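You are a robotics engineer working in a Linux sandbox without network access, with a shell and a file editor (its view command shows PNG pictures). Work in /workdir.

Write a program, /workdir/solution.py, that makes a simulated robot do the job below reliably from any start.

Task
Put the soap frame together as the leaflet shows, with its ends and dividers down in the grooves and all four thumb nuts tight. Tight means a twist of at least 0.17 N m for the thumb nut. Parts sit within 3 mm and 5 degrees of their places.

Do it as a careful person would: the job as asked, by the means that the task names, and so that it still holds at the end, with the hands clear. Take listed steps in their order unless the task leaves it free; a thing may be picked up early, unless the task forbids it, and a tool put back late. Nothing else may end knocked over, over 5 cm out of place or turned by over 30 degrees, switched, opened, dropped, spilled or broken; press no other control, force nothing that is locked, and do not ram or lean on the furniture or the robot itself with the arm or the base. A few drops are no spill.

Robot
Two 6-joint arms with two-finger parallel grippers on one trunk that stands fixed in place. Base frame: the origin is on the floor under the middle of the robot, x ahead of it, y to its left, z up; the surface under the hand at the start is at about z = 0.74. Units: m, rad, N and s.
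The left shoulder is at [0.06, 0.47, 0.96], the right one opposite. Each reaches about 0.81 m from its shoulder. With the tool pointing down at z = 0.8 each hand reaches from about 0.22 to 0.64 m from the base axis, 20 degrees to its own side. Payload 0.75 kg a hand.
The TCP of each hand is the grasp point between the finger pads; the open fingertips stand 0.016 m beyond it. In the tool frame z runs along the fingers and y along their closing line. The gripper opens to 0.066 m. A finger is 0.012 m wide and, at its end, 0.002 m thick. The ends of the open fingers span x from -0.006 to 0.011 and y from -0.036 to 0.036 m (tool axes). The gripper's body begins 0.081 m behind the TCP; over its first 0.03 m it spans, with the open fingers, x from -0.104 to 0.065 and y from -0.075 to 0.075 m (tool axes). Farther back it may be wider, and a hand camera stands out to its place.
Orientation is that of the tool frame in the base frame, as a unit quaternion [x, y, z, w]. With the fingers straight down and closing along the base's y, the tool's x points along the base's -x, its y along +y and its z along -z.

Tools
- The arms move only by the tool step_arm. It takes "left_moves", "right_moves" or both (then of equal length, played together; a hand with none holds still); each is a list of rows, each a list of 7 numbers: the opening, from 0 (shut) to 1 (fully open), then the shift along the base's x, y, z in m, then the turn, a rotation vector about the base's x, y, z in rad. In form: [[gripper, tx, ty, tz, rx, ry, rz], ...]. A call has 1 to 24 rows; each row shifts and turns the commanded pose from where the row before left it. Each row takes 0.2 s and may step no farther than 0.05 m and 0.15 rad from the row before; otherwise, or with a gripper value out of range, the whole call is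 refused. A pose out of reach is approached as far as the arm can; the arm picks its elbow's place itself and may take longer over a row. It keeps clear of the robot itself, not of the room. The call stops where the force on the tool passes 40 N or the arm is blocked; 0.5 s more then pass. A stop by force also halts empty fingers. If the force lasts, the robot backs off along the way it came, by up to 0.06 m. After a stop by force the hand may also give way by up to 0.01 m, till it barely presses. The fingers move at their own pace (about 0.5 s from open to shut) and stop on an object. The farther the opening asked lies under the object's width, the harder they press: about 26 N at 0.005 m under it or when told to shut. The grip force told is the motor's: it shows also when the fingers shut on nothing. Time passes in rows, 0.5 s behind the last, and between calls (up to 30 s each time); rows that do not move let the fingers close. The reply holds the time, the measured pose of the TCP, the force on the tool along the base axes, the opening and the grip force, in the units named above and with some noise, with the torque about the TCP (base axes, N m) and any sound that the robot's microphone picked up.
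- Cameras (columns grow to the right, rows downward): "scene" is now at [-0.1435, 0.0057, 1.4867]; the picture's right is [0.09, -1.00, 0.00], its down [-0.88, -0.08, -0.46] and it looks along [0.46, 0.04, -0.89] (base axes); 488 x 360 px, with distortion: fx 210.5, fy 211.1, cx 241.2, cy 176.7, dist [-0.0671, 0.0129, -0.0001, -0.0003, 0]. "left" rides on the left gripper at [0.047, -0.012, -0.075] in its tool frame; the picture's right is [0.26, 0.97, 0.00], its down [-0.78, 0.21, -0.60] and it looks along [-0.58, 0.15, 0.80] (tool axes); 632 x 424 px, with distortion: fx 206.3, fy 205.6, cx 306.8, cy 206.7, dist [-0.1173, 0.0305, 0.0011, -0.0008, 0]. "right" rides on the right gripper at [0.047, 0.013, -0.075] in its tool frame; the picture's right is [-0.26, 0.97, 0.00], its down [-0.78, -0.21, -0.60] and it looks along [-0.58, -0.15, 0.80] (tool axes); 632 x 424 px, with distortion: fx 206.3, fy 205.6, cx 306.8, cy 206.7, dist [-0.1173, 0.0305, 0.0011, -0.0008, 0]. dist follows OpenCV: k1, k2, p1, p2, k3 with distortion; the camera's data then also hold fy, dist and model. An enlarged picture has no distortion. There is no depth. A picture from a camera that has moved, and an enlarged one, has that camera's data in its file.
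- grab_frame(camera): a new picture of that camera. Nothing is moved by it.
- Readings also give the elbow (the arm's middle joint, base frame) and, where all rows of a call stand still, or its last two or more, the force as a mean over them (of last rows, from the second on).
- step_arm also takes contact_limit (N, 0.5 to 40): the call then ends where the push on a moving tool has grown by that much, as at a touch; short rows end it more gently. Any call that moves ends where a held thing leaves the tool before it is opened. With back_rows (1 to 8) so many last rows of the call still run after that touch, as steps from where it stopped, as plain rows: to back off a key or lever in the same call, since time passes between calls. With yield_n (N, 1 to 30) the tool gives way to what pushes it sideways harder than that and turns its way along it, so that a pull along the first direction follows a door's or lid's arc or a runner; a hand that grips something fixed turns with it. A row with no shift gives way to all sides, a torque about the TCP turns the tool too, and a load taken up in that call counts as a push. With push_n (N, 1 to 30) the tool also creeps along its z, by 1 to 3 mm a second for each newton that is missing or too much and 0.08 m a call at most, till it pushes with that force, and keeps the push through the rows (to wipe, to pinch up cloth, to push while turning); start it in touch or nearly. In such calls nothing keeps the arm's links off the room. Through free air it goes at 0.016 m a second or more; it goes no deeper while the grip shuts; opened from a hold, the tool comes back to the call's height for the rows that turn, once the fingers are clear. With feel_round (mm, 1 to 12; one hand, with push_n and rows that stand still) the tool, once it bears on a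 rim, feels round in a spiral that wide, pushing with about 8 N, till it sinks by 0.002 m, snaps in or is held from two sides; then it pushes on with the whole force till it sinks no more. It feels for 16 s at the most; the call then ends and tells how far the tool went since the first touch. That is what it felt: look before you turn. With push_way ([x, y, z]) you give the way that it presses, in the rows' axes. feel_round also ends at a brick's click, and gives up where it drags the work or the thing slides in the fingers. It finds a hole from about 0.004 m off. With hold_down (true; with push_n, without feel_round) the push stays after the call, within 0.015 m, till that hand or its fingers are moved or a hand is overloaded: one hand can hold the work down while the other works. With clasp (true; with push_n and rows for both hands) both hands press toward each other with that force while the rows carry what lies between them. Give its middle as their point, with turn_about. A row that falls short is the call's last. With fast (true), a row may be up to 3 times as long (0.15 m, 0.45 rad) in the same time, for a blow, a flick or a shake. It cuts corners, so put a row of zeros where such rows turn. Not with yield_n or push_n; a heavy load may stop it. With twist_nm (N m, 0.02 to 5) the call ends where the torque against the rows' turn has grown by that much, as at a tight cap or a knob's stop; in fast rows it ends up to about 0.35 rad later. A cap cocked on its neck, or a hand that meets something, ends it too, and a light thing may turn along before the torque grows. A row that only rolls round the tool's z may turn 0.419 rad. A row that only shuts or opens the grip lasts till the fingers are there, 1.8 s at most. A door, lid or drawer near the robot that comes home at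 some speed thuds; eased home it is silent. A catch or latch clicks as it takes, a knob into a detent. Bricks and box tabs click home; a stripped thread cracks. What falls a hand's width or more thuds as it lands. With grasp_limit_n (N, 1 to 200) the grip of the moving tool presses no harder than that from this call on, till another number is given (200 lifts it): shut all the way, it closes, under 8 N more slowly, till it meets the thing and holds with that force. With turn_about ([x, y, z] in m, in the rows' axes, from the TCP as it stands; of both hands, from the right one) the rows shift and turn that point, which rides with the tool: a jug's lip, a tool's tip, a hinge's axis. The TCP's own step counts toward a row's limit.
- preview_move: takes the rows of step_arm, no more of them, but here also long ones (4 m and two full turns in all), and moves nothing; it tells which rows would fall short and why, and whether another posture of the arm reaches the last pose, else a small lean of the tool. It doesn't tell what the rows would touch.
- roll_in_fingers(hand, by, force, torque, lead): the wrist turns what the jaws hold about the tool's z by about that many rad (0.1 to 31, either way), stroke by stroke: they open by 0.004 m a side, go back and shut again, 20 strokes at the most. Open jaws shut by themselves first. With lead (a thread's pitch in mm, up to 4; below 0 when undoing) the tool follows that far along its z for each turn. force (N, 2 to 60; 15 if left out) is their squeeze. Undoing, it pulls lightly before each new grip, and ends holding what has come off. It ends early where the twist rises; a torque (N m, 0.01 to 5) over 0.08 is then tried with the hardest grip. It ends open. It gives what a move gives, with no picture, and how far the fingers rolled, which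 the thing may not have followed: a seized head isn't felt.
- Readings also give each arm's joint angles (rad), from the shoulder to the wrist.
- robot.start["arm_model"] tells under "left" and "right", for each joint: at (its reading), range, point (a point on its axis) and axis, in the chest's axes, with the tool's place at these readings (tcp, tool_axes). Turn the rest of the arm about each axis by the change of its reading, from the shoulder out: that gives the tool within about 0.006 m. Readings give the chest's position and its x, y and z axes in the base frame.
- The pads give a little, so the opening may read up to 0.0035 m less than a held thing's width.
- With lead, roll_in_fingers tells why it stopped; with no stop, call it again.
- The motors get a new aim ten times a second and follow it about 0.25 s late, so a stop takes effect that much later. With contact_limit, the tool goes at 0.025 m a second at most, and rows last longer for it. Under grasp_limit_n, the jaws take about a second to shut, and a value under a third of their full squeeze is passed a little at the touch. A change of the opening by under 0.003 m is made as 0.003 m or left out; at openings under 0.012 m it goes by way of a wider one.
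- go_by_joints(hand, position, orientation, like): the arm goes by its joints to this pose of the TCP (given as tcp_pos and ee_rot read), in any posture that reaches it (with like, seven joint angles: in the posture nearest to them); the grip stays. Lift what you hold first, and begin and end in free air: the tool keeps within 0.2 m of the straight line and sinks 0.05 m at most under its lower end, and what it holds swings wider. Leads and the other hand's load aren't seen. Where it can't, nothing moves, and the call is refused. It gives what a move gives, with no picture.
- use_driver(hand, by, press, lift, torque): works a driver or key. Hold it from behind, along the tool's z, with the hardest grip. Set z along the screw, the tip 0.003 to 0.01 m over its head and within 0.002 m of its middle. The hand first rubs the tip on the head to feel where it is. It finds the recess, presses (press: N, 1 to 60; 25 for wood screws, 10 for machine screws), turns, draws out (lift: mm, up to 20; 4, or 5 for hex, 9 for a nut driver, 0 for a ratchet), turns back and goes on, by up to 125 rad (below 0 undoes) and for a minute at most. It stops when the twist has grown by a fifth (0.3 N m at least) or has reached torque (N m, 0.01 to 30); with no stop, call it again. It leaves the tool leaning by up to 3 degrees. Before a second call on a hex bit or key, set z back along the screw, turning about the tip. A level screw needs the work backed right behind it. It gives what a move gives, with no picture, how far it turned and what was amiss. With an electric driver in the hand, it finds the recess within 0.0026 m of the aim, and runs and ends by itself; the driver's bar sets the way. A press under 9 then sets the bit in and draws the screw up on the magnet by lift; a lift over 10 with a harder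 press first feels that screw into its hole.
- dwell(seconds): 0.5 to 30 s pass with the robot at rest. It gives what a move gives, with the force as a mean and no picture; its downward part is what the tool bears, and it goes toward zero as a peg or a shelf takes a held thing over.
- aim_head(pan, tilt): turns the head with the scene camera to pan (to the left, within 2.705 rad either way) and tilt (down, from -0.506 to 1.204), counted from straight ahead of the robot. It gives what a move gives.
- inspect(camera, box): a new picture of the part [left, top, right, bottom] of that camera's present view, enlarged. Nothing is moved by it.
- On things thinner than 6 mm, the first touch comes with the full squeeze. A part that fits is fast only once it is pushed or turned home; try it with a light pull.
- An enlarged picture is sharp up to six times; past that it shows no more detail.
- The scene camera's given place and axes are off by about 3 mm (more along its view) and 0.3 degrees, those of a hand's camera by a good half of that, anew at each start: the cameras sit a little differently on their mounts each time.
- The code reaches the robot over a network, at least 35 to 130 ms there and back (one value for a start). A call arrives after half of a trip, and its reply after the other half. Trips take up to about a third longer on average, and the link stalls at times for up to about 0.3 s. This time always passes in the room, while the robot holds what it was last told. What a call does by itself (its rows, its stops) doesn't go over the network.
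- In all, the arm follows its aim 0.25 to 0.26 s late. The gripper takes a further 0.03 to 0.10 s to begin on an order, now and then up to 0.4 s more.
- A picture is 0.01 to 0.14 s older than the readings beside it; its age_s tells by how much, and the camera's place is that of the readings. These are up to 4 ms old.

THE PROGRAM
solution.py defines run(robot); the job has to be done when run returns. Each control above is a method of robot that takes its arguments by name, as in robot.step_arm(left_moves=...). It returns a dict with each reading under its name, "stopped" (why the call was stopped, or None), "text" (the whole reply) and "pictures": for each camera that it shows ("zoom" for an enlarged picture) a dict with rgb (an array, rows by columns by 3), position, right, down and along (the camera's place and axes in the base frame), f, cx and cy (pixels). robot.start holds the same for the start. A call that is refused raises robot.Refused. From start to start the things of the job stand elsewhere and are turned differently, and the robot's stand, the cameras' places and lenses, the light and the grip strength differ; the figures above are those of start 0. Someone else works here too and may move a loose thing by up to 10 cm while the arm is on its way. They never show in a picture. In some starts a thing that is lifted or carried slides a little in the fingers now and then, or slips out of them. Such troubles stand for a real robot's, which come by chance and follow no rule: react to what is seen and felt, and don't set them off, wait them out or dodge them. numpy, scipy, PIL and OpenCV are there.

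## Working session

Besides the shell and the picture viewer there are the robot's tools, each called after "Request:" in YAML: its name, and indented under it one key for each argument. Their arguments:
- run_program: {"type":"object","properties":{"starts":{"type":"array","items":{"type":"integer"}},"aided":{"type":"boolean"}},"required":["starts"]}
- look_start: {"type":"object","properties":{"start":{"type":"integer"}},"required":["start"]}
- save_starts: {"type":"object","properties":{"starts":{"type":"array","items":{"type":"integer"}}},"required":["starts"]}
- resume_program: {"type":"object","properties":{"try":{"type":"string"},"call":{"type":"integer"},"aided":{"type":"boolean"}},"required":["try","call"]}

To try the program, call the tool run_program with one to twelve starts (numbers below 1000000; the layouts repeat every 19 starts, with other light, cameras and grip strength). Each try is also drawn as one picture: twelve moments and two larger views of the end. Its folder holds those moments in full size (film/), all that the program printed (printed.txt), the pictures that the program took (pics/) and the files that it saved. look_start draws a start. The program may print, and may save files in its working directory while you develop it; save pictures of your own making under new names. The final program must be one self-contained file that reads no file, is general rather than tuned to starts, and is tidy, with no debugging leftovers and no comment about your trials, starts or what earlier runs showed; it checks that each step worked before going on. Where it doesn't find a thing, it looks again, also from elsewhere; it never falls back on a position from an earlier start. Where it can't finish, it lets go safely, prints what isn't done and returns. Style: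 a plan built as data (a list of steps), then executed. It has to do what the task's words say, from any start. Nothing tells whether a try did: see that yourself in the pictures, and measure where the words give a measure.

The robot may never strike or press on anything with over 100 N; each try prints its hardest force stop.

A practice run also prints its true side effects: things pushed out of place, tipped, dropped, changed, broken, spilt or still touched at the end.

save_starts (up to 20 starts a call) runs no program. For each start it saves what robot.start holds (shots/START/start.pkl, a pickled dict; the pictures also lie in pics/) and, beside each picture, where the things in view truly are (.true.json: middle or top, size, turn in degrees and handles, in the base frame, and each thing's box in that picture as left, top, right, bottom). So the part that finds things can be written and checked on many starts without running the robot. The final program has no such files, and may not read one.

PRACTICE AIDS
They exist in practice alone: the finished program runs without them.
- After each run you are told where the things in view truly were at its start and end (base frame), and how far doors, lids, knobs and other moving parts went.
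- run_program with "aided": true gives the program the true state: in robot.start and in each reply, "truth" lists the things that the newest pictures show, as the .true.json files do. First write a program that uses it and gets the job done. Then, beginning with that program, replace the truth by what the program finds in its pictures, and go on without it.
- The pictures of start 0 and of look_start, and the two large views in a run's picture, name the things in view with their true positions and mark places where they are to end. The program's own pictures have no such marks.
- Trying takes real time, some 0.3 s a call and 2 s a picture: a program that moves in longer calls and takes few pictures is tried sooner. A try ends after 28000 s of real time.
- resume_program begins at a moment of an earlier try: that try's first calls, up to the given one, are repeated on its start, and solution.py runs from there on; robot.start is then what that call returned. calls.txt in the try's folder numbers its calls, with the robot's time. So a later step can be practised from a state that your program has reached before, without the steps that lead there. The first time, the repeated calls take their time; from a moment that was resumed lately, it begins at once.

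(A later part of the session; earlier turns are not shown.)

```bash
cd /workdir && cat src/e_arm.py src/g_scene.py
```

```text
# ---------------------------------------------------------------- the arms

JOINTS = [0, 1, 3, 4, 5, 6]
DOWN = np.diag([-1.0, 1.0, -1.0])


def angle_about(axis, a, b):
    """The turn about the axis that takes direction a toward direction b."""
    return np.arctan2(axis @ np.cross(a, b), a @ b - (a @ axis) * (b @ axis))


class Chain:
    """Kinematics of one arm: waist, shoulder, elbow and a wrist whose three axes meet."""

    def __init__(self, start, name):
        model = start["arm_model"][name]
        chest = pose(start["chest position"], Rotation.from_matrix(np.transpose(start["chest axes"])).as_matrix())
        self.zero = np.array(model["at"])[JOINTS]
        self.limits = np.array(model["range"])[JOINTS]
        self.points = carry(chest, model["point"])[JOINTS]
        self.axes = unit(np.array(model["axis"])[JOINTS]) @ chest[:3, :3].T
        self.tool = chest @ pose(model["tcp"], Rotation.from_matrix(np.transpose(model["tool_axes"])).as_matrix())
        self.shoulder, self.elbow, self.wrist = self.points[[1, 2, 4]]
        self.wrist_in_tool = carry(inv(self.tool), self.wrist)
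        self.upper, self.fore = norm(self.elbow - self.shoulder), norm(self.wrist - self.elbow)

    def links(self, q):
        moved = [np.eye(4)]
        for axis, point, turn in zip(self.axes, self.points, q - self.zero):
            r = rot(axis * turn)
            moved.append(moved[-1] @ pose(point - r @ point, r))
        return moved[1:]

    def forward(self, q):
        return self.links(q)[-1] @ self.tool

    def spare(self, tool):
        """How much farther the wrist could get from the shoulder at this tool pose."""
        return self.upper + self.fore - norm(carry(tool, self.wrist_in_tool) - self.shoulder)

    def inverse(self, tool):
        a = self.axes
        to = carry(tool, self.wrist_in_tool) - self.shoulder
        waist = angle_about(a[0], self.wrist - self.shoulder, to)
        cosine = (to @ to - self.upper ** 2 - self.fore ** 2) / (2 * self.upper * self.fore)
        bend = angle_about(a[2], self.elbow - self.shoulder, self.wrist - self.elbow)
        elbow = np.copysign(np.arccos(np.clip(cosine, -1, 1)), bend) - bend
        bent = self.elbow + rot(a[2] * elbow) @ (self.wrist - self.elbow) - self.shoulder
        shoulder = angle_about(a[1], bent, rot(-a[0] * waist) @ to)
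        rest = (rot(a[0] * waist) @ rot(a[1] * shoulder) @ rot(a[2] * elbow)).T @ tool[:3, :3] @ self.tool[:3, :3].T
        forearm, fingers = a[3] * np.sign(a[3] @ (self.wrist - self.elbow)), self.tool[:3, 2]
        bend = angle_about(a[4], forearm, fingers)
        pitch = np.copysign(np.arccos(np.clip(forearm @ rest @ fingers, -1, 1)), bend) - bend
        twist = angle_about(a[3], rot(a[4] * pitch) @ fingers, rest @ fingers)
        rest = (rot(a[3] * twist) @ rot(a[4] * pitch)).T @ rest
        roll = angle_about(a[5], self.tool[:3, 0], rest @ self.tool[:3, 0])
        return wrap(self.zero + (waist, shoulder, elbow, twist, pitch, roll))

    def reaches(self, tool, spare=0.012):
        if not spare < self.spare(tool) < 0.45:
            return False
        q = self.inverse(tool)
        return q[4] > 0.25 and ((q > self.limits[:, 0] + 0.15) & (q < self.limits[:, 1] - 0.15)).all()

    def effect(self, q, point):
        """Shift of a point of the tool, and its turn, for each radian of each joint."""
        links = self.links(q)
        point = carry(links[-1] @ self.tool, point)
        axes = np.array([link[:3, :3] @ axis for link, axis in zip(links, self.axes)])
        levers = [point - carry(link, on_axis) for link, on_axis in zip(links, self.points)]
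        return np.c_[np.cross(axes, levers), axes].T

    def bones(self, q):
        """Where shoulder, elbow and wrist are."""
        links = self.links(q)
        return self.shoulder, carry(links[1], self.elbow), carry(links[2], self.wrist)

    def trail(self, q):
        """Command less angle of each joint, as it is drawn down (row 0) or up (row 1)."""
        shoulder, elbow, wrist = self.bones(q)
        weight = carry(self.forward(q), (0, 0, -0.14))
        reach, fore = (weight - (shoulder, elbow))[:, :2] @ unit((wrist - shoulder)[:2])
        sag = np.array([0, -43 * reach, -35 * fore, 0, 4, 0])
        friction = np.array([2.0, 29 * reach, 22 * fore, 2.8, 3.5, 1.5])
        return np.array([sag - friction, sag + friction]) / 1000


class Hand(Body):
    """One arm.  Its pose is where the tool truly is: the reading plus the error last seen.

    Weight and friction make each joint trail its command.  A joint that is to move is led by
    that much, as learned on the way; one that is to rest is commanded to the middle of its play.
    """

    def __init__(self, link, name):
        super().__init__("hand")
        self.link, self.name = link, name
        start = link.robot.start
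        self.chain = Chain(start, name)
        self.side, self.error = np.sign(self.chain.shoulder[1]), np.zeros(6)
        self.limbs = [Body("limb"), Body("limb")]
        self.take_reading(start)
        self.opening = self.width
        self.rejoin()
        self.eye = Eye(link, name, Body("camera", inv(self.read) @ camera_pose(start["pictures"][name]), self))
        self.pads, self.held = Body("pads", pose(PAD), self), None
        self.rest = pose(self.chain.shoulder * (1, 1.28, 1) + (0.19, 0, 0.09), DOWN)

    def take(self, part):
        """Notes that the fingers have shut on the part, which centres it between them."""
        self.pads.local, self.held = pose(PAD), part
        part.attach(self.pads)
        part.local = shifted(part.local, -Y * carry(part.local, part.shape.middle)[1])

    def drop(self, onto=None):
        """Notes that the part has left the fingers."""
        self.held.attach(onto)
        self.held = None

    @property
    def grasp(self):
        """The tool's pose in the axes of what it holds."""
        return inv(self.held.pose) @ self.pose

    def heading(self, tool):
        to = carry(tool, self.chain.wrist_in_tool) - self.chain.shoulder
        return rot(Z * np.arctan2(to[1], to[0]))

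    def with_error(self, tool, sign):
        shift, turn = sign * self.error.reshape(2, 3) @ self.heading(tool).T
        return pose(tool[:3, 3] + shift, rot(turn) @ tool[:3, :3])

    def reading_at(self, tool):
        """What the motors would read with the tool truly at this pose."""
        guess = self.with_error(tool, -1)
        return guess @ inv(self.with_error(guess, 1)) @ tool

    def pose_at(self, q):
        return self.with_error(self.chain.forward(q), 1)

    def joints_at(self, tool):
        return self.chain.inverse(self.reading_at(tool))

    def reaches(self, tool, spare=0.012):
        return self.chain.reaches(self.with_error(tool, -1), spare)

    def learn_error(self):
        self.error = (gap(self.read, self.pose).reshape(2, 3) @ self.heading(self.read)).ravel()

    def take_reading(self, reply):
        self.read = pose(reply[self.name + "_tcp_pos"], Rotation.from_quat(reply[self.name + "_ee_rot"]).as_matrix())
        self.q = self.chain.inverse(self.read)
        self.pose = self.with_error(self.read, 1)
        self.width, self.twist = reply[self.name + "_width"], reply[self.name + "_wrist_torque"][2]
        self.shape = gripper_shape(round(self.width / MM))
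        bones = self.chain.bones(self.q)
        for limb, a, b in zip(self.limbs, bones, bones[1:]):
            across, along = self.heading(self.read)[:, 1], unit(b - a)
            limb.pose = pose(a, np.c_[np.cross(across, along), across, along])

    def rejoin(self):
        """Takes up a command that the robot has set by itself, and from which the arm has sagged."""
        self.learned = np.zeros((2, 6))
        self.aim = self.chain.forward(self.q + 0.68 * self.trail(self.q).mean(0))

    def restate(self):
        """Gives the command outright, in free air, so that it is known exactly."""
        with contextlib.suppress(self.link.robot.Refused):
            self.link.call("go_by_joints", hand=self.name, position=self.aim[:3, 3].tolist(), like=np.insert(self.q, 2, 0).tolist(),
                           orientation=Rotation.from_matrix(self.aim[:3, :3]).as_quat().tolist())

    def trail(self, q):
        return self.chain.trail(q) + self.learned

    def send(self, aims, turn_per_row=0.145, **options):
        rows = []
        for aim in aims:
            step, self.aim = gap(self.aim, aim), aim
            n = int(max(norm(step[:3]) / 0.048, norm(step[3:]) / turn_per_row)) + 1
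            rows += [[float(v) for v in (np.clip(self.opening / FULL_OPENING, 0, 1), *step / n)]] * n
        for first in range(0, len(rows), 24):
            reply = self.link.call("step_arm", **{self.name + "_moves": rows[first:first + 24]}, **options)
            if reply["stopped"]:
                self.rejoin()
                raise Setback(f"the {self.name} arm was stopped: {reply['stopped']}")

    def follow(self, path, free=True, rest=0, **options):
        """Draws the joints along the path; `free` says that nothing will be touched."""
        anchor, way, aims = self.q, np.zeros(6), []
        far = abs(path[-1] - self.q)[:3].max() > 0.15
        if far:
            self.learned[:] = 0.5 * (self.learned + self.learned.mean(0))
        for q in path:
            going = abs(q - anchor) > 0.0004
            way, anchor = np.where(going, np.sign(q - anchor), way), np.where(going, q, anchor)
            down, up = self.trail(q)
            aims.append(self.chain.forward(q + (up + down) / 2 + way * (up - down) / 2))
        self.send(aims + aims[-1:] * rest, **options)
        self.link.note("follow", self.name, path[-1], way, self.q, self.learned, free)  # DEV
        if free:
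            short = np.clip(path[-1] - self.q, -0.04, 0.04) * abs(way)
            gain = np.where(abs(short) > 0.006, 0.85, 0.5)
            self.learned += gain * short * np.where([way < 0, way > 0], 1, 0.8 if far else 0.3)
            self.learned[0] = np.minimum(self.learned[0], self.learned[1] + np.ptp(self.chain.trail(self.q), axis=0))

    def line(self, q, goal, pace):
        """Joint angles along the straight line from q to the goal, `pace` metres apart."""
        here = self.chain.forward(q)
        step = gap(here, self.reading_at(goal))
        n = int(max(norm(step[:3]) / pace, norm(step[3:]) / (4 * pace))) + 1
        return [self.chain.inverse(pose(here[:3, 3] + t * step[:3], rot(t * step[3:]) @ here[:3, :3]))
                for t in np.arange(1, n + 1) / n]

    def swing(self, q, goal):
        """Joint angles from q to the goal with all joints turning evenly, eased at both ends."""
        turn = self.joints_at(goal) - q
        poses = [self.chain.forward(q + t * turn) for t in np.linspace(0, 1, 5)]
        steps = np.array([gap(a, b) for a, b in zip(poses, poses[1:])])
        n = int(4 * max(norm(steps[:, :3], axis=1).max() / 0.04, norm(steps[:, 3:], axis=1).max() / 0.135)) + 1
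        return [q + t * turn for t in (*(np.arange(n) + 0.5) / n, 1)]

    def move(self, goal, pace=0.02, **options):
        self.follow(self.line(self.q, goal, pace), **options)

    def settle(self, goal, slack, point=(0, 0, 0), tries=8, hover=0.0):
        """Creeps on till the tool's `point` is within `slack` (base axes) of where the goal has it.
        With `hover` it stays that much higher, where the shoulder alone will lower it to the goal."""
        tip = pose(point)
        for attempt in range(tries):
            miss, effect = gap(self.pose @ tip, goal @ tip), self.chain.effect(self.q, point)
            if hover:
                lowering = np.eye(6) - np.outer(effect[:, 1] / effect[2, 1] - np.eye(6)[2], np.eye(6)[2])
                miss, effect = lowering @ miss + hover * np.eye(6)[2], lowering @ effect
            if abs(miss / slack).max() < 1 + 0.1 * attempt:
                return
            self.follow([self.q + easiest_step(effect / slack[:, None], miss / slack)])

    def sink(self, depth, point=(0, 0, 0), free=False):
        """Lowers the tool by the shoulder alone, which leaves its aim undisturbed."""
        turn = -depth / self.chain.effect(self.q, point)[2, 1] * np.eye(6)[1]
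        self.follow([self.q + turn / 2, self.q + turn], free=free)

    def roll(self, angle, per_row=0.41, **options):
        """Turns the tool about its own z, which is the way to tighten a nut."""
        turns = np.linspace(0, angle, int(abs(angle) / per_row) + 2)[1:]
        self.send([self.aim @ level((0, 0, 0), turn) for turn in turns], per_row, **options)

    def mean_twist(self):
        twists = [self.twist]
        for _ in range(2):
            self.link.call("dwell", seconds=0.5)
            twists.append(self.twist)
        return np.mean(twists)

    def grip(self, opening, **options):
        self.opening = opening
        self.send([self.aim], **options)

    def relax(self):
        """Stops pressing on whatever the tool touches."""
        self.follow([self.q], free=False)


def easiest_step(effect, miss):
    """The joint step that best removes the miss; each joint that moves adds some scatter."""
    options = []
    for chosen in itertools.product((0, 1), repeat=6):
        used = effect * chosen
        step = np.linalg.solve(used.T @ used + 100 * np.eye(6), used.T @ miss) * chosen
        options.append((norm(effect @ step - miss) ** 2 + (0.0006 * norm(used)) ** 2 + 1e6 * (not any(chosen)), step))
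    return min(options, key=lambda option: option[0])[1]


# ---------------------------------------------------------------- what is where

Verdict = collections.namedtuple("Verdict", "merit share pose")
GROUND = ("table", "board")


class Scene:
    """The things on the table, as far as they have been found."""

    def __init__(self, robot_bodies):
        self.robot, self.fixed = robot_bodies, [Body("table"), Body("trunk"), *robot_bodies]
        self.board, self.leaflet, self.base = Body("board"), Body("leaflet"), Body("base")
        self.parts = [Body(kind, level((x, y, 0), np.pi / 2), self.board) for kind, x, y in RACK]
        self.parts += [Body(kind) for kind in 2 * ["side"] + 4 * ["nut"]]
        self.kit = [self.board, Body("rack", parent=self.board), self.base, *self.parts]
        self.seats = {name: Seat(*place, self.base) for name, place in SEATS.items()}
        self.lost = {b for b in (self.leaflet, *self.kit) if b.parent is None}

    def things(self, *but):
        """What has been found of the kit, without `but` and what rides on it."""
        return [b for b in self.kit if not any(map(b.rides_on, (*self.lost, *but)))]

    def scenery(self, *but):
        return self.things(*but) + [b for b in (self.leaflet, *self.fixed) if b not in (*self.lost, *but)]

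    def obstacles(self, *but):
        """What stands up from the table and the board, apart from the arms."""
        return [b for b in self.scenery(*self.robot, *but) if b.kind not in GROUND]

    def loose(self, kind):
        return [b for b in self.things(self.base, *self.robot) if b.kind == kind]

    def board_points(self, pitch):
        grid = itertools.product(np.arange(-0.39, 0.4, pitch), np.arange(-0.145, 0.15, pitch), [0])
        return carry(self.board.pose, list(grid))

    def with_riders(self, body):
        return [body] + [b for b in self.kit if b.parent is body and b not in self.lost]

    def near_board(self, points):
        if self.board in self.lost:
            return norm(points[:, :2], axis=1) < 0.8
        return (abs(carry(inv(self.board.pose), points)) < BOARD / 2 + 0.2).all(1)

    def judge(self, body, at, loose, sightings):
        """Fits the body from this pose on, and tells how well the pictures then bear it out."""
        body.pose, group = at, self.with_riders(body)
        views = [s.view for s in sightings if s.view.shows(s.view.project(carry(at, body.shape.bulk))).any()]
        fit = Fit(views, group, self.scenery(body) + group, {body: loose})
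        if 0.4 < fit.share() < 0.9:
            fit = Fit(views, group, self.scenery(body) + group, {body: loose})
        colour = max(agreement(sightings, b.shape, b.pose)[0] for b in group if b.kind in (body.kind, "side"))
        middle = carry(body.pose, [body.shape.bulk.mean(0)])
        vacant = all(b.shape.distance(carry(inv(b.pose), middle), MM) > 0 for b in self.things(body))
        share = fit.share() * (fit.matches() > 12 and colour > 0 and vacant)
        return Verdict(abs(colour) ** 0.5 * share ** 3, share, body.pose)

    def find(self, body, sightings, hints=(), least=0.6):
        """Searches the pictures for a lost thing: at the poses hinted at, and then everywhere,
        in one way of resting after the other."""
        eye, ground = sightings[0].view.camera.place, [b for b in self.things() if b.kind in ("board", "base")]
        doubt = 3 + 30 * body.shape.radius, 1 + 0.3 / body.shape.radius
        verdicts = [self.judge(body, at, sliding(at, *doubt), sightings) for at in hints]
        best = max([Verdict(0.05, 0, None), *verdicts], key=lambda verdict: verdict.merit)
        for lay in 2 * LAYS[body.kind]:
            if best.share > 0.85:
                break
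            for guess in guesses(sightings, body.shape, lay, self.near_board):
                for at in (guess, guess @ HALF_TURN)[:1 + (body.kind in ("side", "board"))]:
                    if lay is not None:
                        at = grounded(body.shape, at, eye, ground)
                    verdict = self.judge(body, at, spread(*doubt) if lay is None else sliding(at, *doubt), sightings)
                    if lay is None and verdict.merit > best.merit:
                        verdict = verdict._replace(pose=grounded(body.shape, verdict.pose, eye, self.things(), askew=True))
                    if verdict.merit > best.merit * (1 if lay == 0 else 1.2):
                        best = verdict
        self.dev = best  # DEV
        if best.share > least:
            body.pose = best.pose
            self.mark_found(body, sightings)

    def mark_found(self, body, sightings):
        self.lost.discard(body)
        for sighting in sightings:
            sighting.add(self.with_riders(body))

    def find_leaflet(self, views):
        """It stands somewhere behind the board and faces it."""
        best, loose = Verdict(0, 0, None), {self.leaflet: spread([16, 16, 0], [0, 0, 6])}
        for along, behind in itertools.product(np.arange(-0.24, 0.25, 0.04), (0.3, 0.34)):
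            self.leaflet.pose = self.board.pose @ pose((along, behind, -BOARD[2]))
            fit = Fit(views, [self.leaflet], self.scenery() + [self.leaflet], loose)
            if fit.share() * fit.matches() > best.merit:
                best = Verdict(fit.share() * fit.matches(), fit.share(), self.leaflet.pose)
        self.dev = best  # DEV
        if best.share > 0.4:
            self.leaflet.pose = best.pose
            self.lost.discard(self.leaflet)

    def find_furniture(self, views):
        """Finds the board, beginning from the teal dividers in its rack, and levels the camera by it."""
        sightings, hints = [Sighting(view, self.scenery()) for view in views], []
        rays, behind = map(np.vstack, zip(*(s.strays(TEAL) for s in sightings)))
        if len(rays):
            anchor = np.median(behind + rays / rays[:, 2:] * (BOARD[2] + WALL / 2), axis=0) - Z * WALL / 2
            hints = np.array([level(anchor, yaw * DEG) @ inv(pose((*RACK[3][1:], 0))) for yaw in range(0, 360, 3)])
            hints = hints[np.argsort(-agreement(sightings, self.board.shape, hints))[:6]]
        self.find(self.board, sightings, hints, least=0.72)
        if self.board in self.lost:
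            raise Setback("the work board is not to be seen")
        loose = {self.board: sliding(self.board.pose, 8, 1), views[0].camera: spread(4, 0.3)}
        Fit(views, self.things(), self.scenery(), loose)

    def hints(self, body, sightings):
        """Where colour alone would not find a lost thing: a part in its seat, the base under the sides."""
        if body is not self.base:
            return [seat.landing for seat in self.seats.values() if seat.kind == body.kind and not seat.part]
        sides = [b for b in self.with_riders(body) if b.kind == "side"]
        poses = np.array([nudged(body.pose, slide) for slide in slides(0.12, 0.01, 40, 5)])
        scores = sum(agreement(sightings, side.shape, poses @ side.local) for side in sides)
        return poses[np.argsort(-scores)[:6]] if sides else []

    def search(self, views):
        """Searches the views for all that is lost."""
        missing = [b for b in (self.base, *self.parts) if b in self.lost]
        sightings = [Sighting(view, self.scenery()) for view in views if missing]
        for body in missing:
            self.find(body, sightings, self.hints(body, sightings))

    def lose(self, body):
        for seat in self.seats.values():
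            if seat.part is body:
                seat.vacate()
        body.attach(None)
        self.lost.add(body)

    def update(self, views):
        """Confirms each thing where it was last seen, and searches for the others."""
        for body in (self.base, *self.parts):
            if body in self.things(*self.robot):
                seated = body.home is not None
                amount = PLAY[body.kind] if seated else sliding(body.pose, 3, 1.5)
                fit = Fit(views, self.with_riders(body), self.scenery(), {body: amount})
                if fit.share() < (0.45 if seated else 0.65) and fit.count() > 8:
                    fit.undo()
                    self.lose(body)
        self.search(views)
```

```bash
cd /workdir && cat src/h_routes.py src/d_find.py
```

```text
# ---------------------------------------------------------------- choosing grasps and routes

Choice = collections.namedtuple("Choice", "cost action arguments")
NO_WAY = Choice(np.inf, None, ())
DETOUR = 6.0
NUT_GRIP = 0.023

# Turns after which a part still stands the same way, and those that stand it on its head.
ALIKE = {"side": [np.eye(4)], "end": [np.eye(4), HALF_TURN], "divider": [np.eye(4), HALF_TURN],
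         "nut": [level((0, 0, 0), yaw * DEG) for yaw in range(0, 360, 15)]}
UPENDED = pose(Z * WALL, DOWN)


def cheapest(choices):
    return min(choices, key=lambda choice: choice.cost, default=NO_WAY)


@functools.lru_cache(maxsize=None)
def grasps_of(kind):
    """Tool poses in the part's axes: by its faces from above, and by its edges if it lies flat."""
    if kind == "nut":
        return [pose(Z * 0.0115, DOWN @ rot(Y * tilt * DEG)) @ pose(-PAD - Z * 0.002) for tilt in range(-180, 180, 10)]
    places = (0, -0.023, 0.023, -0.07, 0.07) if kind == "side" else (0, -0.01, 0.01, -0.019, 0.019, -0.028, 0.028)
    grasps = [pose((x, 0, WALL - 0.012), DOWN @ rot(Y * tilt * DEG)) @ pose(-PAD)
              for x in places for tilt in (*range(-72, 73, 12), -42, -30, 30, 42) if abs(tilt) < 45 or abs(x) > 0.02 and x * tilt > 0]
    tips = pose((-PAD[0], 0, min(THICK[kind] / 2 - MM, 4 * MM) - FINGERTIP[0] * MM))
    grasps += [pose((x, 0, WALL / 2), rot(X * sign * np.pi / 2) @ rot(Y * tilt * DEG)) @ tips
               for x in (0, -0.023, 0.023) for sign in (-1, 1) for tilt in (0, -20, 20)]
    return grasps + [HALF_TURN @ grasp for grasp in grasps if kind == "side"]


def span(kind, grasp):
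    """The part's width between the fingers."""
    return THICK[kind] if abs(grasp[2, 1]) < 0.7 else SHAPES[kind].high[2]


def opening_for(kind, grasp):
    return min(span(kind, grasp) + 0.022, FULL_OPENING)


def roomy_gripper(opening):
    return gripper_shape(round(opening / MM), 0.006)


def open_gripper(kind, at, grasp):
    """The room that the gripper takes up as it comes for a part at this pose."""
    gripper = Body("gripper", at @ grasp)
    gripper.shape = roomy_gripper(opening_for(kind, grasp))
    return gripper


def stance_cost(hand, tool, opening, obstacles, lift=0.04):
    """How awkward it is for the hand to work at this pose and to rise from it."""
    top = shifted(tool, Z * lift)
    if not (tool[2, 2] < 0.1 and hand.reaches(top, 0.004) and hand.reaches(tool)):
        return np.inf
    gripper, ground = roomy_gripper(opening), [b for b in obstacles if b.kind in GROUND]
    room = clearance(gripper, tool, [b for b in obstacles if b not in ground], 0.02)
    if room < MM or clearance(gripper, tool, ground, MM) < MM / 2:
        return np.inf
    q = hand.joints_at(tool)
    terms = (np.arccos(np.clip(-tool[2, 2], -1, 1)) / 0.55, 0.008 / room, 0.03 / hand.chain.spare(hand.reading_at(tool)),
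             0.3 / (np.pi - abs(q[5])), 0.5 / q[4], q[3] / 1.2)
    return sum(term ** 2 for term in terms)


def upright_over(hand, point):
    """The tool pose that points straight down at the point, with the wrist in the middle of its roll."""
    tool = pose(point, DOWN)
    return pose(point, hand.heading(tool) @ DOWN)


def can_turn_nut(hand, point, obstacles, spare):
    tool = upright_over(hand, point + Z * NUT_GRIP)
    sweep = (tool @ level((0, 0, 0), roll) for roll in np.arange(-3, 3, 0.5))
    return hand.reaches(tool, spare) and all(clearance(roomy_gripper(0.046), at, obstacles, 0.006) > 0.005 for at in sweep)


def free_place(hand, scene, reserved=()):
    """The action that stands what the hand holds on the board, well clear of all else."""
    part, others, options = hand.held, [*scene.obstacles(), *reserved], []
    for point, turn in itertools.product(scene.board_points(0.04), ALIKE["nut"][::3]):
        at = pose(point) @ turn
        room = clearance(part.shape, at, others, 0.08)
        if room > 0.005:
            cost = stance_cost(hand, at @ hand.grasp, opening_for(part.kind, hand.grasp), [scene.board, *others])
            options.append(Choice(cost + (0.06 / room) ** 2 + 4 * norm(point - part.place), "set_down", (hand, at)))
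    return cheapest(options)


class Siting:
    """Chooses where to slide the frame, so that the hands get at its nuts and it is clear of
    the `wanted` bodies."""

    def __init__(self, hands, scene, wanted=()):
        self.hands, self.scene, self.base, self.wanted = hands, scene, scene.base, wanted
        self.around, self.frame = scene.obstacles(scene.base), scene.with_riders(scene.base)

    def serves(self, at, seats, spare):
        moved = at @ inv(self.base.pose)
        return (all(any(can_turn_nut(hand, carry(moved, seat.place), self.around, spare) for hand in self.hands) for seat in seats)
                and all(clearance(b.shape, moved @ b.pose, self.wanted) > spare / 2 for b in self.frame))

    def gripping(self, goal):
        """The best grip on a side by which to draw the frame to the goal."""
        options, sides = [], [b for b in self.frame if b.kind == "side"]
        for hand, side, grasp in itertools.product(self.hands, sides, grasps_of("side")):
            if grasp[2, 2] < -0.8 and not hand.held:
                cost = stance_cost(hand, side.pose @ grasp, 0.04, self.around + [b for b in self.frame if b is not side])
                cost += stance_cost(hand, goal @ side.local @ grasp, 0.04, self.around) + (carry(grasp, PAD)[0] / 0.02) ** 2
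                options.append(Choice(cost, "slide_base", (hand, side, grasp, goal)))
        return cheapest(options)

    def next_action(self, seats, spare):
        """The least slide that serves; if loose nuts bar every such slide, the move of one of them."""
        base, nuts, clearing = self.base, self.scene.loose("nut"), NO_WAY
        for slide in slides(0.2, 0.02, 60, 10) if self.gripping(base.pose).cost < np.inf else ():
            way = [Body("base", nudged(base.pose, slide * share)) for share in (1, 0.75, 0.5, 0.25)]
            corners = carry(inv(self.scene.board.pose) @ way[0].pose, base.shape.corners)
            if (abs(corners) > BOARD / 2 + 0.01)[:, :2].any() or not self.serves(way[0].pose, seats, spare):
                continue
            barring = [b for b in self.around
                       if clearance(b.shape, b.pose, way, 0.01) < clearance(b.shape, b.pose, [base], 0.007) - MM]
            if not barring and (choice := self.gripping(way[0].pose)).cost < np.inf:
                return choice
            if barring and clearing is NO_WAY and set(barring) <= set(nuts):
                clearing = Choice(DETOUR, "move_aside", (barring[0], way))
        return clearing


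class Router:
    """Chooses how a part gets to a seat: straight, from hand to hand, or by way of the board."""

    def __init__(self, hands, scene, seat):
        self.hands, self.scene, self.seat, self.kind = hands, scene, seat, seat.kind
        self.obstacles, self.tables = scene.scenery(*scene.robot), {}
        self.fallen = [p for p in scene.loose(self.kind) if (abs(carry(inv(scene.base.pose), p.place)) < BASE / 2)[:2].all()]

    def other(self, hand):
        return self.hands[hand is self.hands[0]]

    def stance(self, hand, at, grasp, lift=0.04, but=()):
        lever = abs(carry(grasp, PAD)[0]) / (0.02 if self.kind == "side" else 0.04)
        obstacles = [b for b in self.obstacles if b not in but]
        return lever ** 2 + stance_cost(hand, at @ grasp, opening_for(self.kind, grasp), obstacles, lift)

    def seating(self, hand, grasp):
        return cheapest(Choice(self.stance(hand, self.seat.pose @ turn, grasp, self.seat.gates[0] + 0.025, self.fallen),
                               "insert", (hand, self.seat, turn)) for turn in ALIKE[self.kind])

    def meeting(self, grasps):
        """A pose of the part in the air at which both hands can have their grasps on it."""
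        left, right = (grasps[hand] for hand in self.hands)
        up, leftward = unit(-left[:3, 2] - right[:3, 2]), unit(right[:3, 2] - left[:3, 2])
        between = pose((left[:3, 3] + right[:3, 3]) / 2, np.c_[np.cross(leftward, up), leftward, up])
        for roll, yaw, height in itertools.product((0, -30, 30, -60, 60, -90), (0, -25, 25), (0.95, 1.03)):
            at = pose((0.36, 0, height), rot(Z * yaw * DEG) @ rot(Y * roll * DEG)) @ inv(between)
            if all(hand.reaches(at @ grasps[hand] @ pose(-Z * back), 0.03) for hand in self.hands for back in (0, 0.07)):
                shapes = [(SHAPES[self.kind], at)] + [(roomy_gripper(opening_for(self.kind, g)), at @ g) for g in (left, right)]
                if all(clearance(*placed, self.obstacles) > 0.025 for placed in shapes):
                    return at
        return None

    def passing(self, hand, grasp, passes):
        """The best way to hand the part over, with room between the two grippers."""
        taker, giver, best = self.other(hand), open_gripper(self.kind, np.eye(4), grasp), NO_WAY
        for (cost, onward), turn in itertools.product(self.table(taker, passes - 1), ALIKE[self.kind]):
            taking = turn @ onward
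            if DETOUR + cost + 0.5 < best.cost and -0.9 < grasp[:3, 2] @ taking[:3, 2] < 0.75:
                room = clearance(roomy_gripper(opening_for(self.kind, taking)), taking, [giver], 0.014)
                cost += DETOUR + (0.014 / room) ** 2 - 1 if room > 0.004 else np.inf
                if cost < best.cost and (at := self.meeting({hand: grasp, taker: taking})) is not None:
                    best = Choice(cost, "hand_over", (hand, taker, taking, at))
        return best

    def spots(self):
        """Free places on the board, near both arms, from which a nut can go straight to the seat."""
        tried, chosen, others = [], [], self.scene.obstacles()
        ways = [(hand, turn, grasp) for hand in self.hands for _, grasp in self.table(hand, 0)[:10] for turn in ALIKE["nut"][::2]]
        for point in sorted(self.scene.board_points(0.015), key=lambda p: max(norm(p - h.chain.shoulder) for h in self.hands)):
            if len(chosen) < 3 and point[0] > 0.28 and all(norm(point - p) > 0.05 for p in tried):
                if clearance(SHAPES["nut"], pose(point), others) > 0.024:
                    tried.append(point)
                    if any(self.stance(hand, pose(point) @ turn, grasp) < 2 * DETOUR for hand, turn, grasp in ways):
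                        chosen.append(point)
        return chosen

    def setting_down(self, hand, grasp):
        """Stands a nut where either hand can take it anew; from a lean it rights itself."""
        options = []
        for rank, spot in enumerate(self.spots):
            for lean, turn in itertools.product((0, -15, 15), ALIKE["nut"][::2]):
                at = pose(spot + Z * COLLAR_R * abs(np.sin(lean * DEG))) @ turn @ pose(rotation=rot(Y * lean * DEG))
                options.append(Choice(2 * DETOUR + 2 * rank + abs(lean) / 2 + self.stance(hand, at, grasp), "set_down", (hand, at)))
        return cheapest(options)

    def onward(self, hand, grasp, passes):
        """The best next action for a hand that holds the part so."""
        best = self.seating(hand, grasp)
        if passes and best.cost > DETOUR:
            by_board = self.kind == "nut" and passes == 1
            best = cheapest([best, self.setting_down(hand, grasp) if by_board else self.passing(hand, grasp, passes)])
        return best

    def table(self, hand, passes):
        """The grasps from which this hand gets the part to the seat, cheapest first."""
        if (hand, passes) not in self.tables:
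            rows = [(self.onward(hand, grasp, passes).cost, grasp) for grasp in grasps_of(self.kind)]
            self.tables[hand, passes] = sorted((row for row in rows if row[0] < np.inf), key=lambda row: row[0])
        return self.tables[hand, passes]

    def picks(self, parts, ignored=()):
        """The ways to pick up one of these parts, easiest first."""
        picks = []
        for part, hand, grasp in itertools.product(parts, self.hands, grasps_of(self.kind)):
            turns = ALIKE[self.kind]
            if self.kind != "nut" and part.pose[2, 2] < 0.7:
                turns = turns + [UPENDED @ turn for turn in turns]
            picks.append(cheapest(Choice(self.stance(hand, part.pose @ turn, grasp, but=(part, *ignored)),
                                         "pick", (hand, part, turn, grasp)) for turn in turns))
        return sorted((pick for pick in picks if pick.cost < np.inf), key=lambda pick: pick.cost)

    def fetching(self, parts, ignored=()):
        """The way to pick up one of these parts that leads on best."""
        best, picks = NO_WAY, self.picks(parts, ignored)
        for passes, (cost, action, (hand, part, turn, grasp)) in itertools.product(range(4), picks):
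            if cost + passes * (DETOUR + 1) < best.cost and (passes < 2 or best is NO_WAY):
                best = cheapest([best, Choice(cost + self.onward(hand, grasp, passes).cost, action, (hand, part, turn, grasp))])
        return best

    def next_action(self):
        """Goes on with a part that is held; else fetches one, first any that has fallen on the frame."""
        for hand in (h for h in self.hands if h.held):
            if hand.held.kind != self.kind:
                return free_place(hand, self.scene)
            choices = (self.onward(hand, hand.grasp, passes) for passes in (1, 2, 3))
            return next((choice for choice in choices if choice.cost < np.inf), NO_WAY)
        best = self.fetching(self.fallen)
        if best is NO_WAY:
            parts, frame = self.scene.loose(self.kind), self.scene.with_riders(self.scene.base)
            best = self.fetching(parts)
            if best.cost > 4 * DETOUR and (unbarred := self.fetching(parts, frame)).cost < best.cost - 2 * DETOUR:
                return Choice(unbarred.cost, "make_room", (self.seat, *unbarred.arguments[1:]))
        return best


class Seat(Body):
    """Where on the base a part belongs.  Its gates are the heights at which the part can catch:
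    the top of the grooves, the tips of the studs, and the shanks under their threads."""

    def __init__(self, kind, x, y, yaw, base):
        height = BASE[2] + WALL * (kind == "nut")
        super().__init__(kind, level((x, y, height), yaw * DEG), base)
        self.gates = [WALL] if kind in GROOVES else [top - height for top in (STUD_TOP, SHANK_TOP) if top > height]
        self.home, self.part, self.tight = self.local, None, False

    @property
    def landing(self):
        """Where the part comes to rest by its own weight."""
        return self.pose @ pose(Z * THREAD_START * (self.kind == "nut"))

    def follow(self, sides):
        """Lays a plate's seat midway between its two grooves, which shift with the sides' play."""
        floors = [np.r_[carry(inv(side.home), self.home[:3, 3])[0], SIDE_THICK / 2 - GROOVE_DEPTH, 0] for side in sides]
        a, b = (carry(inv(self.home) @ side.local, floor) for side, floor in zip(sides, floors))
        self.local = self.home @ level((a + b) * (0.5, 0.5, 0), (b - a)[1] / (b - a)[0])

    def heights(self, part):
        """How high the part's two lower ends stand over the seat."""
        reach = part.shape.high[0] * (self.kind != "nut")
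        return carry(inv(self.pose) @ part.pose, [(-reach, 0, 0), (reach, 0, 0)])[:, 2]

    def nearest_turn(self, part):
        return min(ALIKE[self.kind], key=lambda turn: norm(offset(self.pose @ turn, part.pose)[3:]))

    def lines_up(self, part):
        miss = offset(self.pose @ self.nearest_turn(part), part.pose)
        return norm(miss[:2]) < 0.003 and norm(miss[3:]) < (15 if self.kind == "nut" else 5) * DEG

    def bears(self, part):
        heights, landing = self.heights(part), THREAD_START * (self.kind == "nut")
        return self.lines_up(part) and -0.003 < heights.mean() < landing + 0.002 and heights.max() < landing + 0.003

    def accept(self, part):
        height = np.clip(self.heights(part)[0], 0, THREAD_START) * (self.kind == "nut")
        self.part, part.home = part, self.local @ self.nearest_turn(part)
        part.parent, part.local = self.parent, shifted(part.home, Z * height)

    def vacate(self):
        self.part.attach(None)
        self.part.home, self.part, self.tight = None, None, False


# ---------------------------------------------------------------- searching pictures for parts

# The ways in which each kind of thing can rest, in degrees about its x axis; None is askew.
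LAYS = {"board": (0,), "base": (0,), "side": (0, 90, -90, None), "end": (0, 90, None),
        "divider": (0, 90, None), "nut": (0, 45, 90, 180, None)}
rng = np.random.default_rng(0)


class Sighting:
    """A view sorted into tints, beside the tints that the known things would show in it."""

    STRIDE = 2

    def __init__(self, view, known):
        self.view = view
        grid = np.stack(np.meshgrid(*(np.arange(0, n, self.STRIDE) for n in view.size)), -1)
        self.rays, self.size = view.rays(grid), grid.shape[:2]
        self.depth, self.due = np.full(self.size, 9.0), np.full(self.size, ANY)
        self.add(known)
        light = np.log(cv2.GaussianBlur(view.rgb, (3, 3), 0.7)[::self.STRIDE, ::self.STRIDE] + 5)
        chroma = -np.diff(light, axis=2)
        plain = np.isin(self.due, (DARK, LIGHT)) & (norm(chroma, axis=2) < 0.3)
        plain[0, 0] = True
        red, yellow = np.moveaxis(chroma - np.median(chroma[plain], axis=0), 2, 0)
        grey = np.where(light[..., 1] > np.percentile(light[plain, 1], 88) - 0.33, LIGHT, DARK)
        tests = [yellow > 0.5 + 0.3 * red, (yellow > 0.17) & (red > 0.1), red < -0.25, red > 0.1]
        self.seen = np.select(tests, [BRASS, WOOD, TEAL, ANY], grey)

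    def add(self, bodies):
        depth, label = (a.reshape(self.size) for a in cast(self.view.camera.place, self.rays, bodies))
        self.due = np.where(depth < self.depth, TINTS[label // 2], self.due)
        self.depth = np.minimum(depth, self.depth)

    def explained(self, tint):
        return cv2.dilate(np.isin(self.due, (ANY, tint)).astype(np.uint8), np.ones((3, 3))) > 0

    def strays(self, tint):
        """Rays to the pixels of this tint that nothing known explains, and the points behind them."""
        chosen = ((self.seen == tint) & ~self.explained(tint)).ravel()
        return self.rays[chosen], (self.view.camera.place + self.rays * self.depth.reshape(-1, 1))[chosen]

    def evidence(self, points, tint):
        """For each point: 1 if it shows the tint, -1 if it shows bare ground; and if it is in view."""
        pixels = self.view.project(points)
        cells = (np.clip(pixels, 0, self.view.size - self.STRIDE) / self.STRIDE).round().astype(int)
        at = cells[..., 1], cells[..., 0]
        worth = np.where(self.seen == tint, ~self.explained(tint), np.where(np.isin(self.seen, (DARK, LIGHT)), -1.0, -0.3))
        in_view = self.view.shows(pixels, 0) & (norm(points - self.view.camera.place, axis=-1) < self.depth[at] + 0.015)
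        return worth[at] * in_view, in_view


def agreement(sightings, shape, poses):
    """For each pose, the area over which the pictures show the shape's tint, less the rest of it."""
    poses = np.reshape(poses, (-1, 4, 4))
    points = shape.bulk @ poses[:, :3, :3].transpose(0, 2, 1) + poses[:, None, :3, 3]
    worth, in_view = np.sum([s.evidence(points, shape.tint) for s in sightings], axis=0)
    sight = np.einsum("ni,nij->nj", unit(poses[:, :3, 3] - sightings[0].view.camera.place), poses[:, :3, :3])
    faces = 1 / np.ptp(shape.bulk, axis=0)
    return (worth / np.maximum(in_view, 1)).mean(1) * (abs(sight) @ faces) / faces.max()


def guesses(sightings, shape, lay, near, climbers=50):
    """A few unlike poses, best first, in which the shape would explain stray colour that is
    seen before the points for which `near` holds."""
    askew = lay is None
    rays, behind = map(np.vstack, zip(*(s.strays(shape.tint) for s in sightings)))
    seeds = np.flatnonzero(near(behind))
    if not len(seeds):
        return []
    centred = pose(-shape.bulk.mean(0))
    pool = []
    for seed in rng.choice(seeds, 10 * climbers):
        a, b, c = rng.uniform(-np.pi, np.pi, 3)
        rotation = rot(Z * a) @ (rot(X * b) @ rot(Y * c) if askew else rot(X * lay * DEG))
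        bulk = carry(centred, shape.bulk) @ rotation.T
        point = rng.choice(bulk)
        height = point[2] - bulk[:, 2].min() + askew * rng.uniform(0, WALL)
        pool.append(pose(behind[seed] + rays[seed] * height / rays[seed, 2] - point, rotation))
    pool = np.array(pool)
    pool = pool[np.argsort(-agreement(sightings, shape, pool @ centred))[:climbers]]
    for size in 0.5 * 0.75 ** np.arange(11):
        trials = np.repeat(pool, 10, axis=0)
        steps = size * rng.normal(size=(len(trials), 6)) * (1, 1, askew, askew, askew, 1)
        steps[::10] = 0
        trials[:, :3, 3] += steps[:, :3] * shape.radius / 2
        trials[:, :3, :3] = Rotation.from_rotvec(steps[:, 3:]).as_matrix() @ trials[:, :3, :3]
        scores = agreement(sightings, shape, trials @ centred).reshape(-1, 10)
        pool = trials.reshape(-1, 10, 4, 4)[np.arange(len(pool)), scores.argmax(1)]
    chosen = []
    for at in pool[np.argsort(-scores.max(1))][:(scores.max(1) > 0.6 * abs(scores.max())).sum()]:
        if all(norm(at[:3, 3] - c[:3, 3]) > 0.2 * shape.radius or abs(abs(at) - abs(c)).max() > 0.2 for c in chosen):
            chosen.append(at)
    return [at @ centred for at in chosen[:5]]


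def grounded(shape, at, eye, ground, askew=False):
    """The pose slid along the line of sight to the lowest place that has room for the shape: on
    one of the level surfaces, or, if it lies askew, at any height near its own."""
    sight, lowest = at[:3, 3] - eye, carry(at, shape.corners)[:, 2].min()
    levels = np.maximum(lowest + np.arange(-20, 20) * MM, TABLE_Z) if askew else (TABLE_Z, BOARD_Z, BOARD_Z + BASE[2])
    poses = (shifted(at, sight / sight[2] * (z - lowest)) for z in levels)
    return next((there for there in poses if clearance(shape, there, ground) > (-MM if askew else -2.5 * MM)), at)
```

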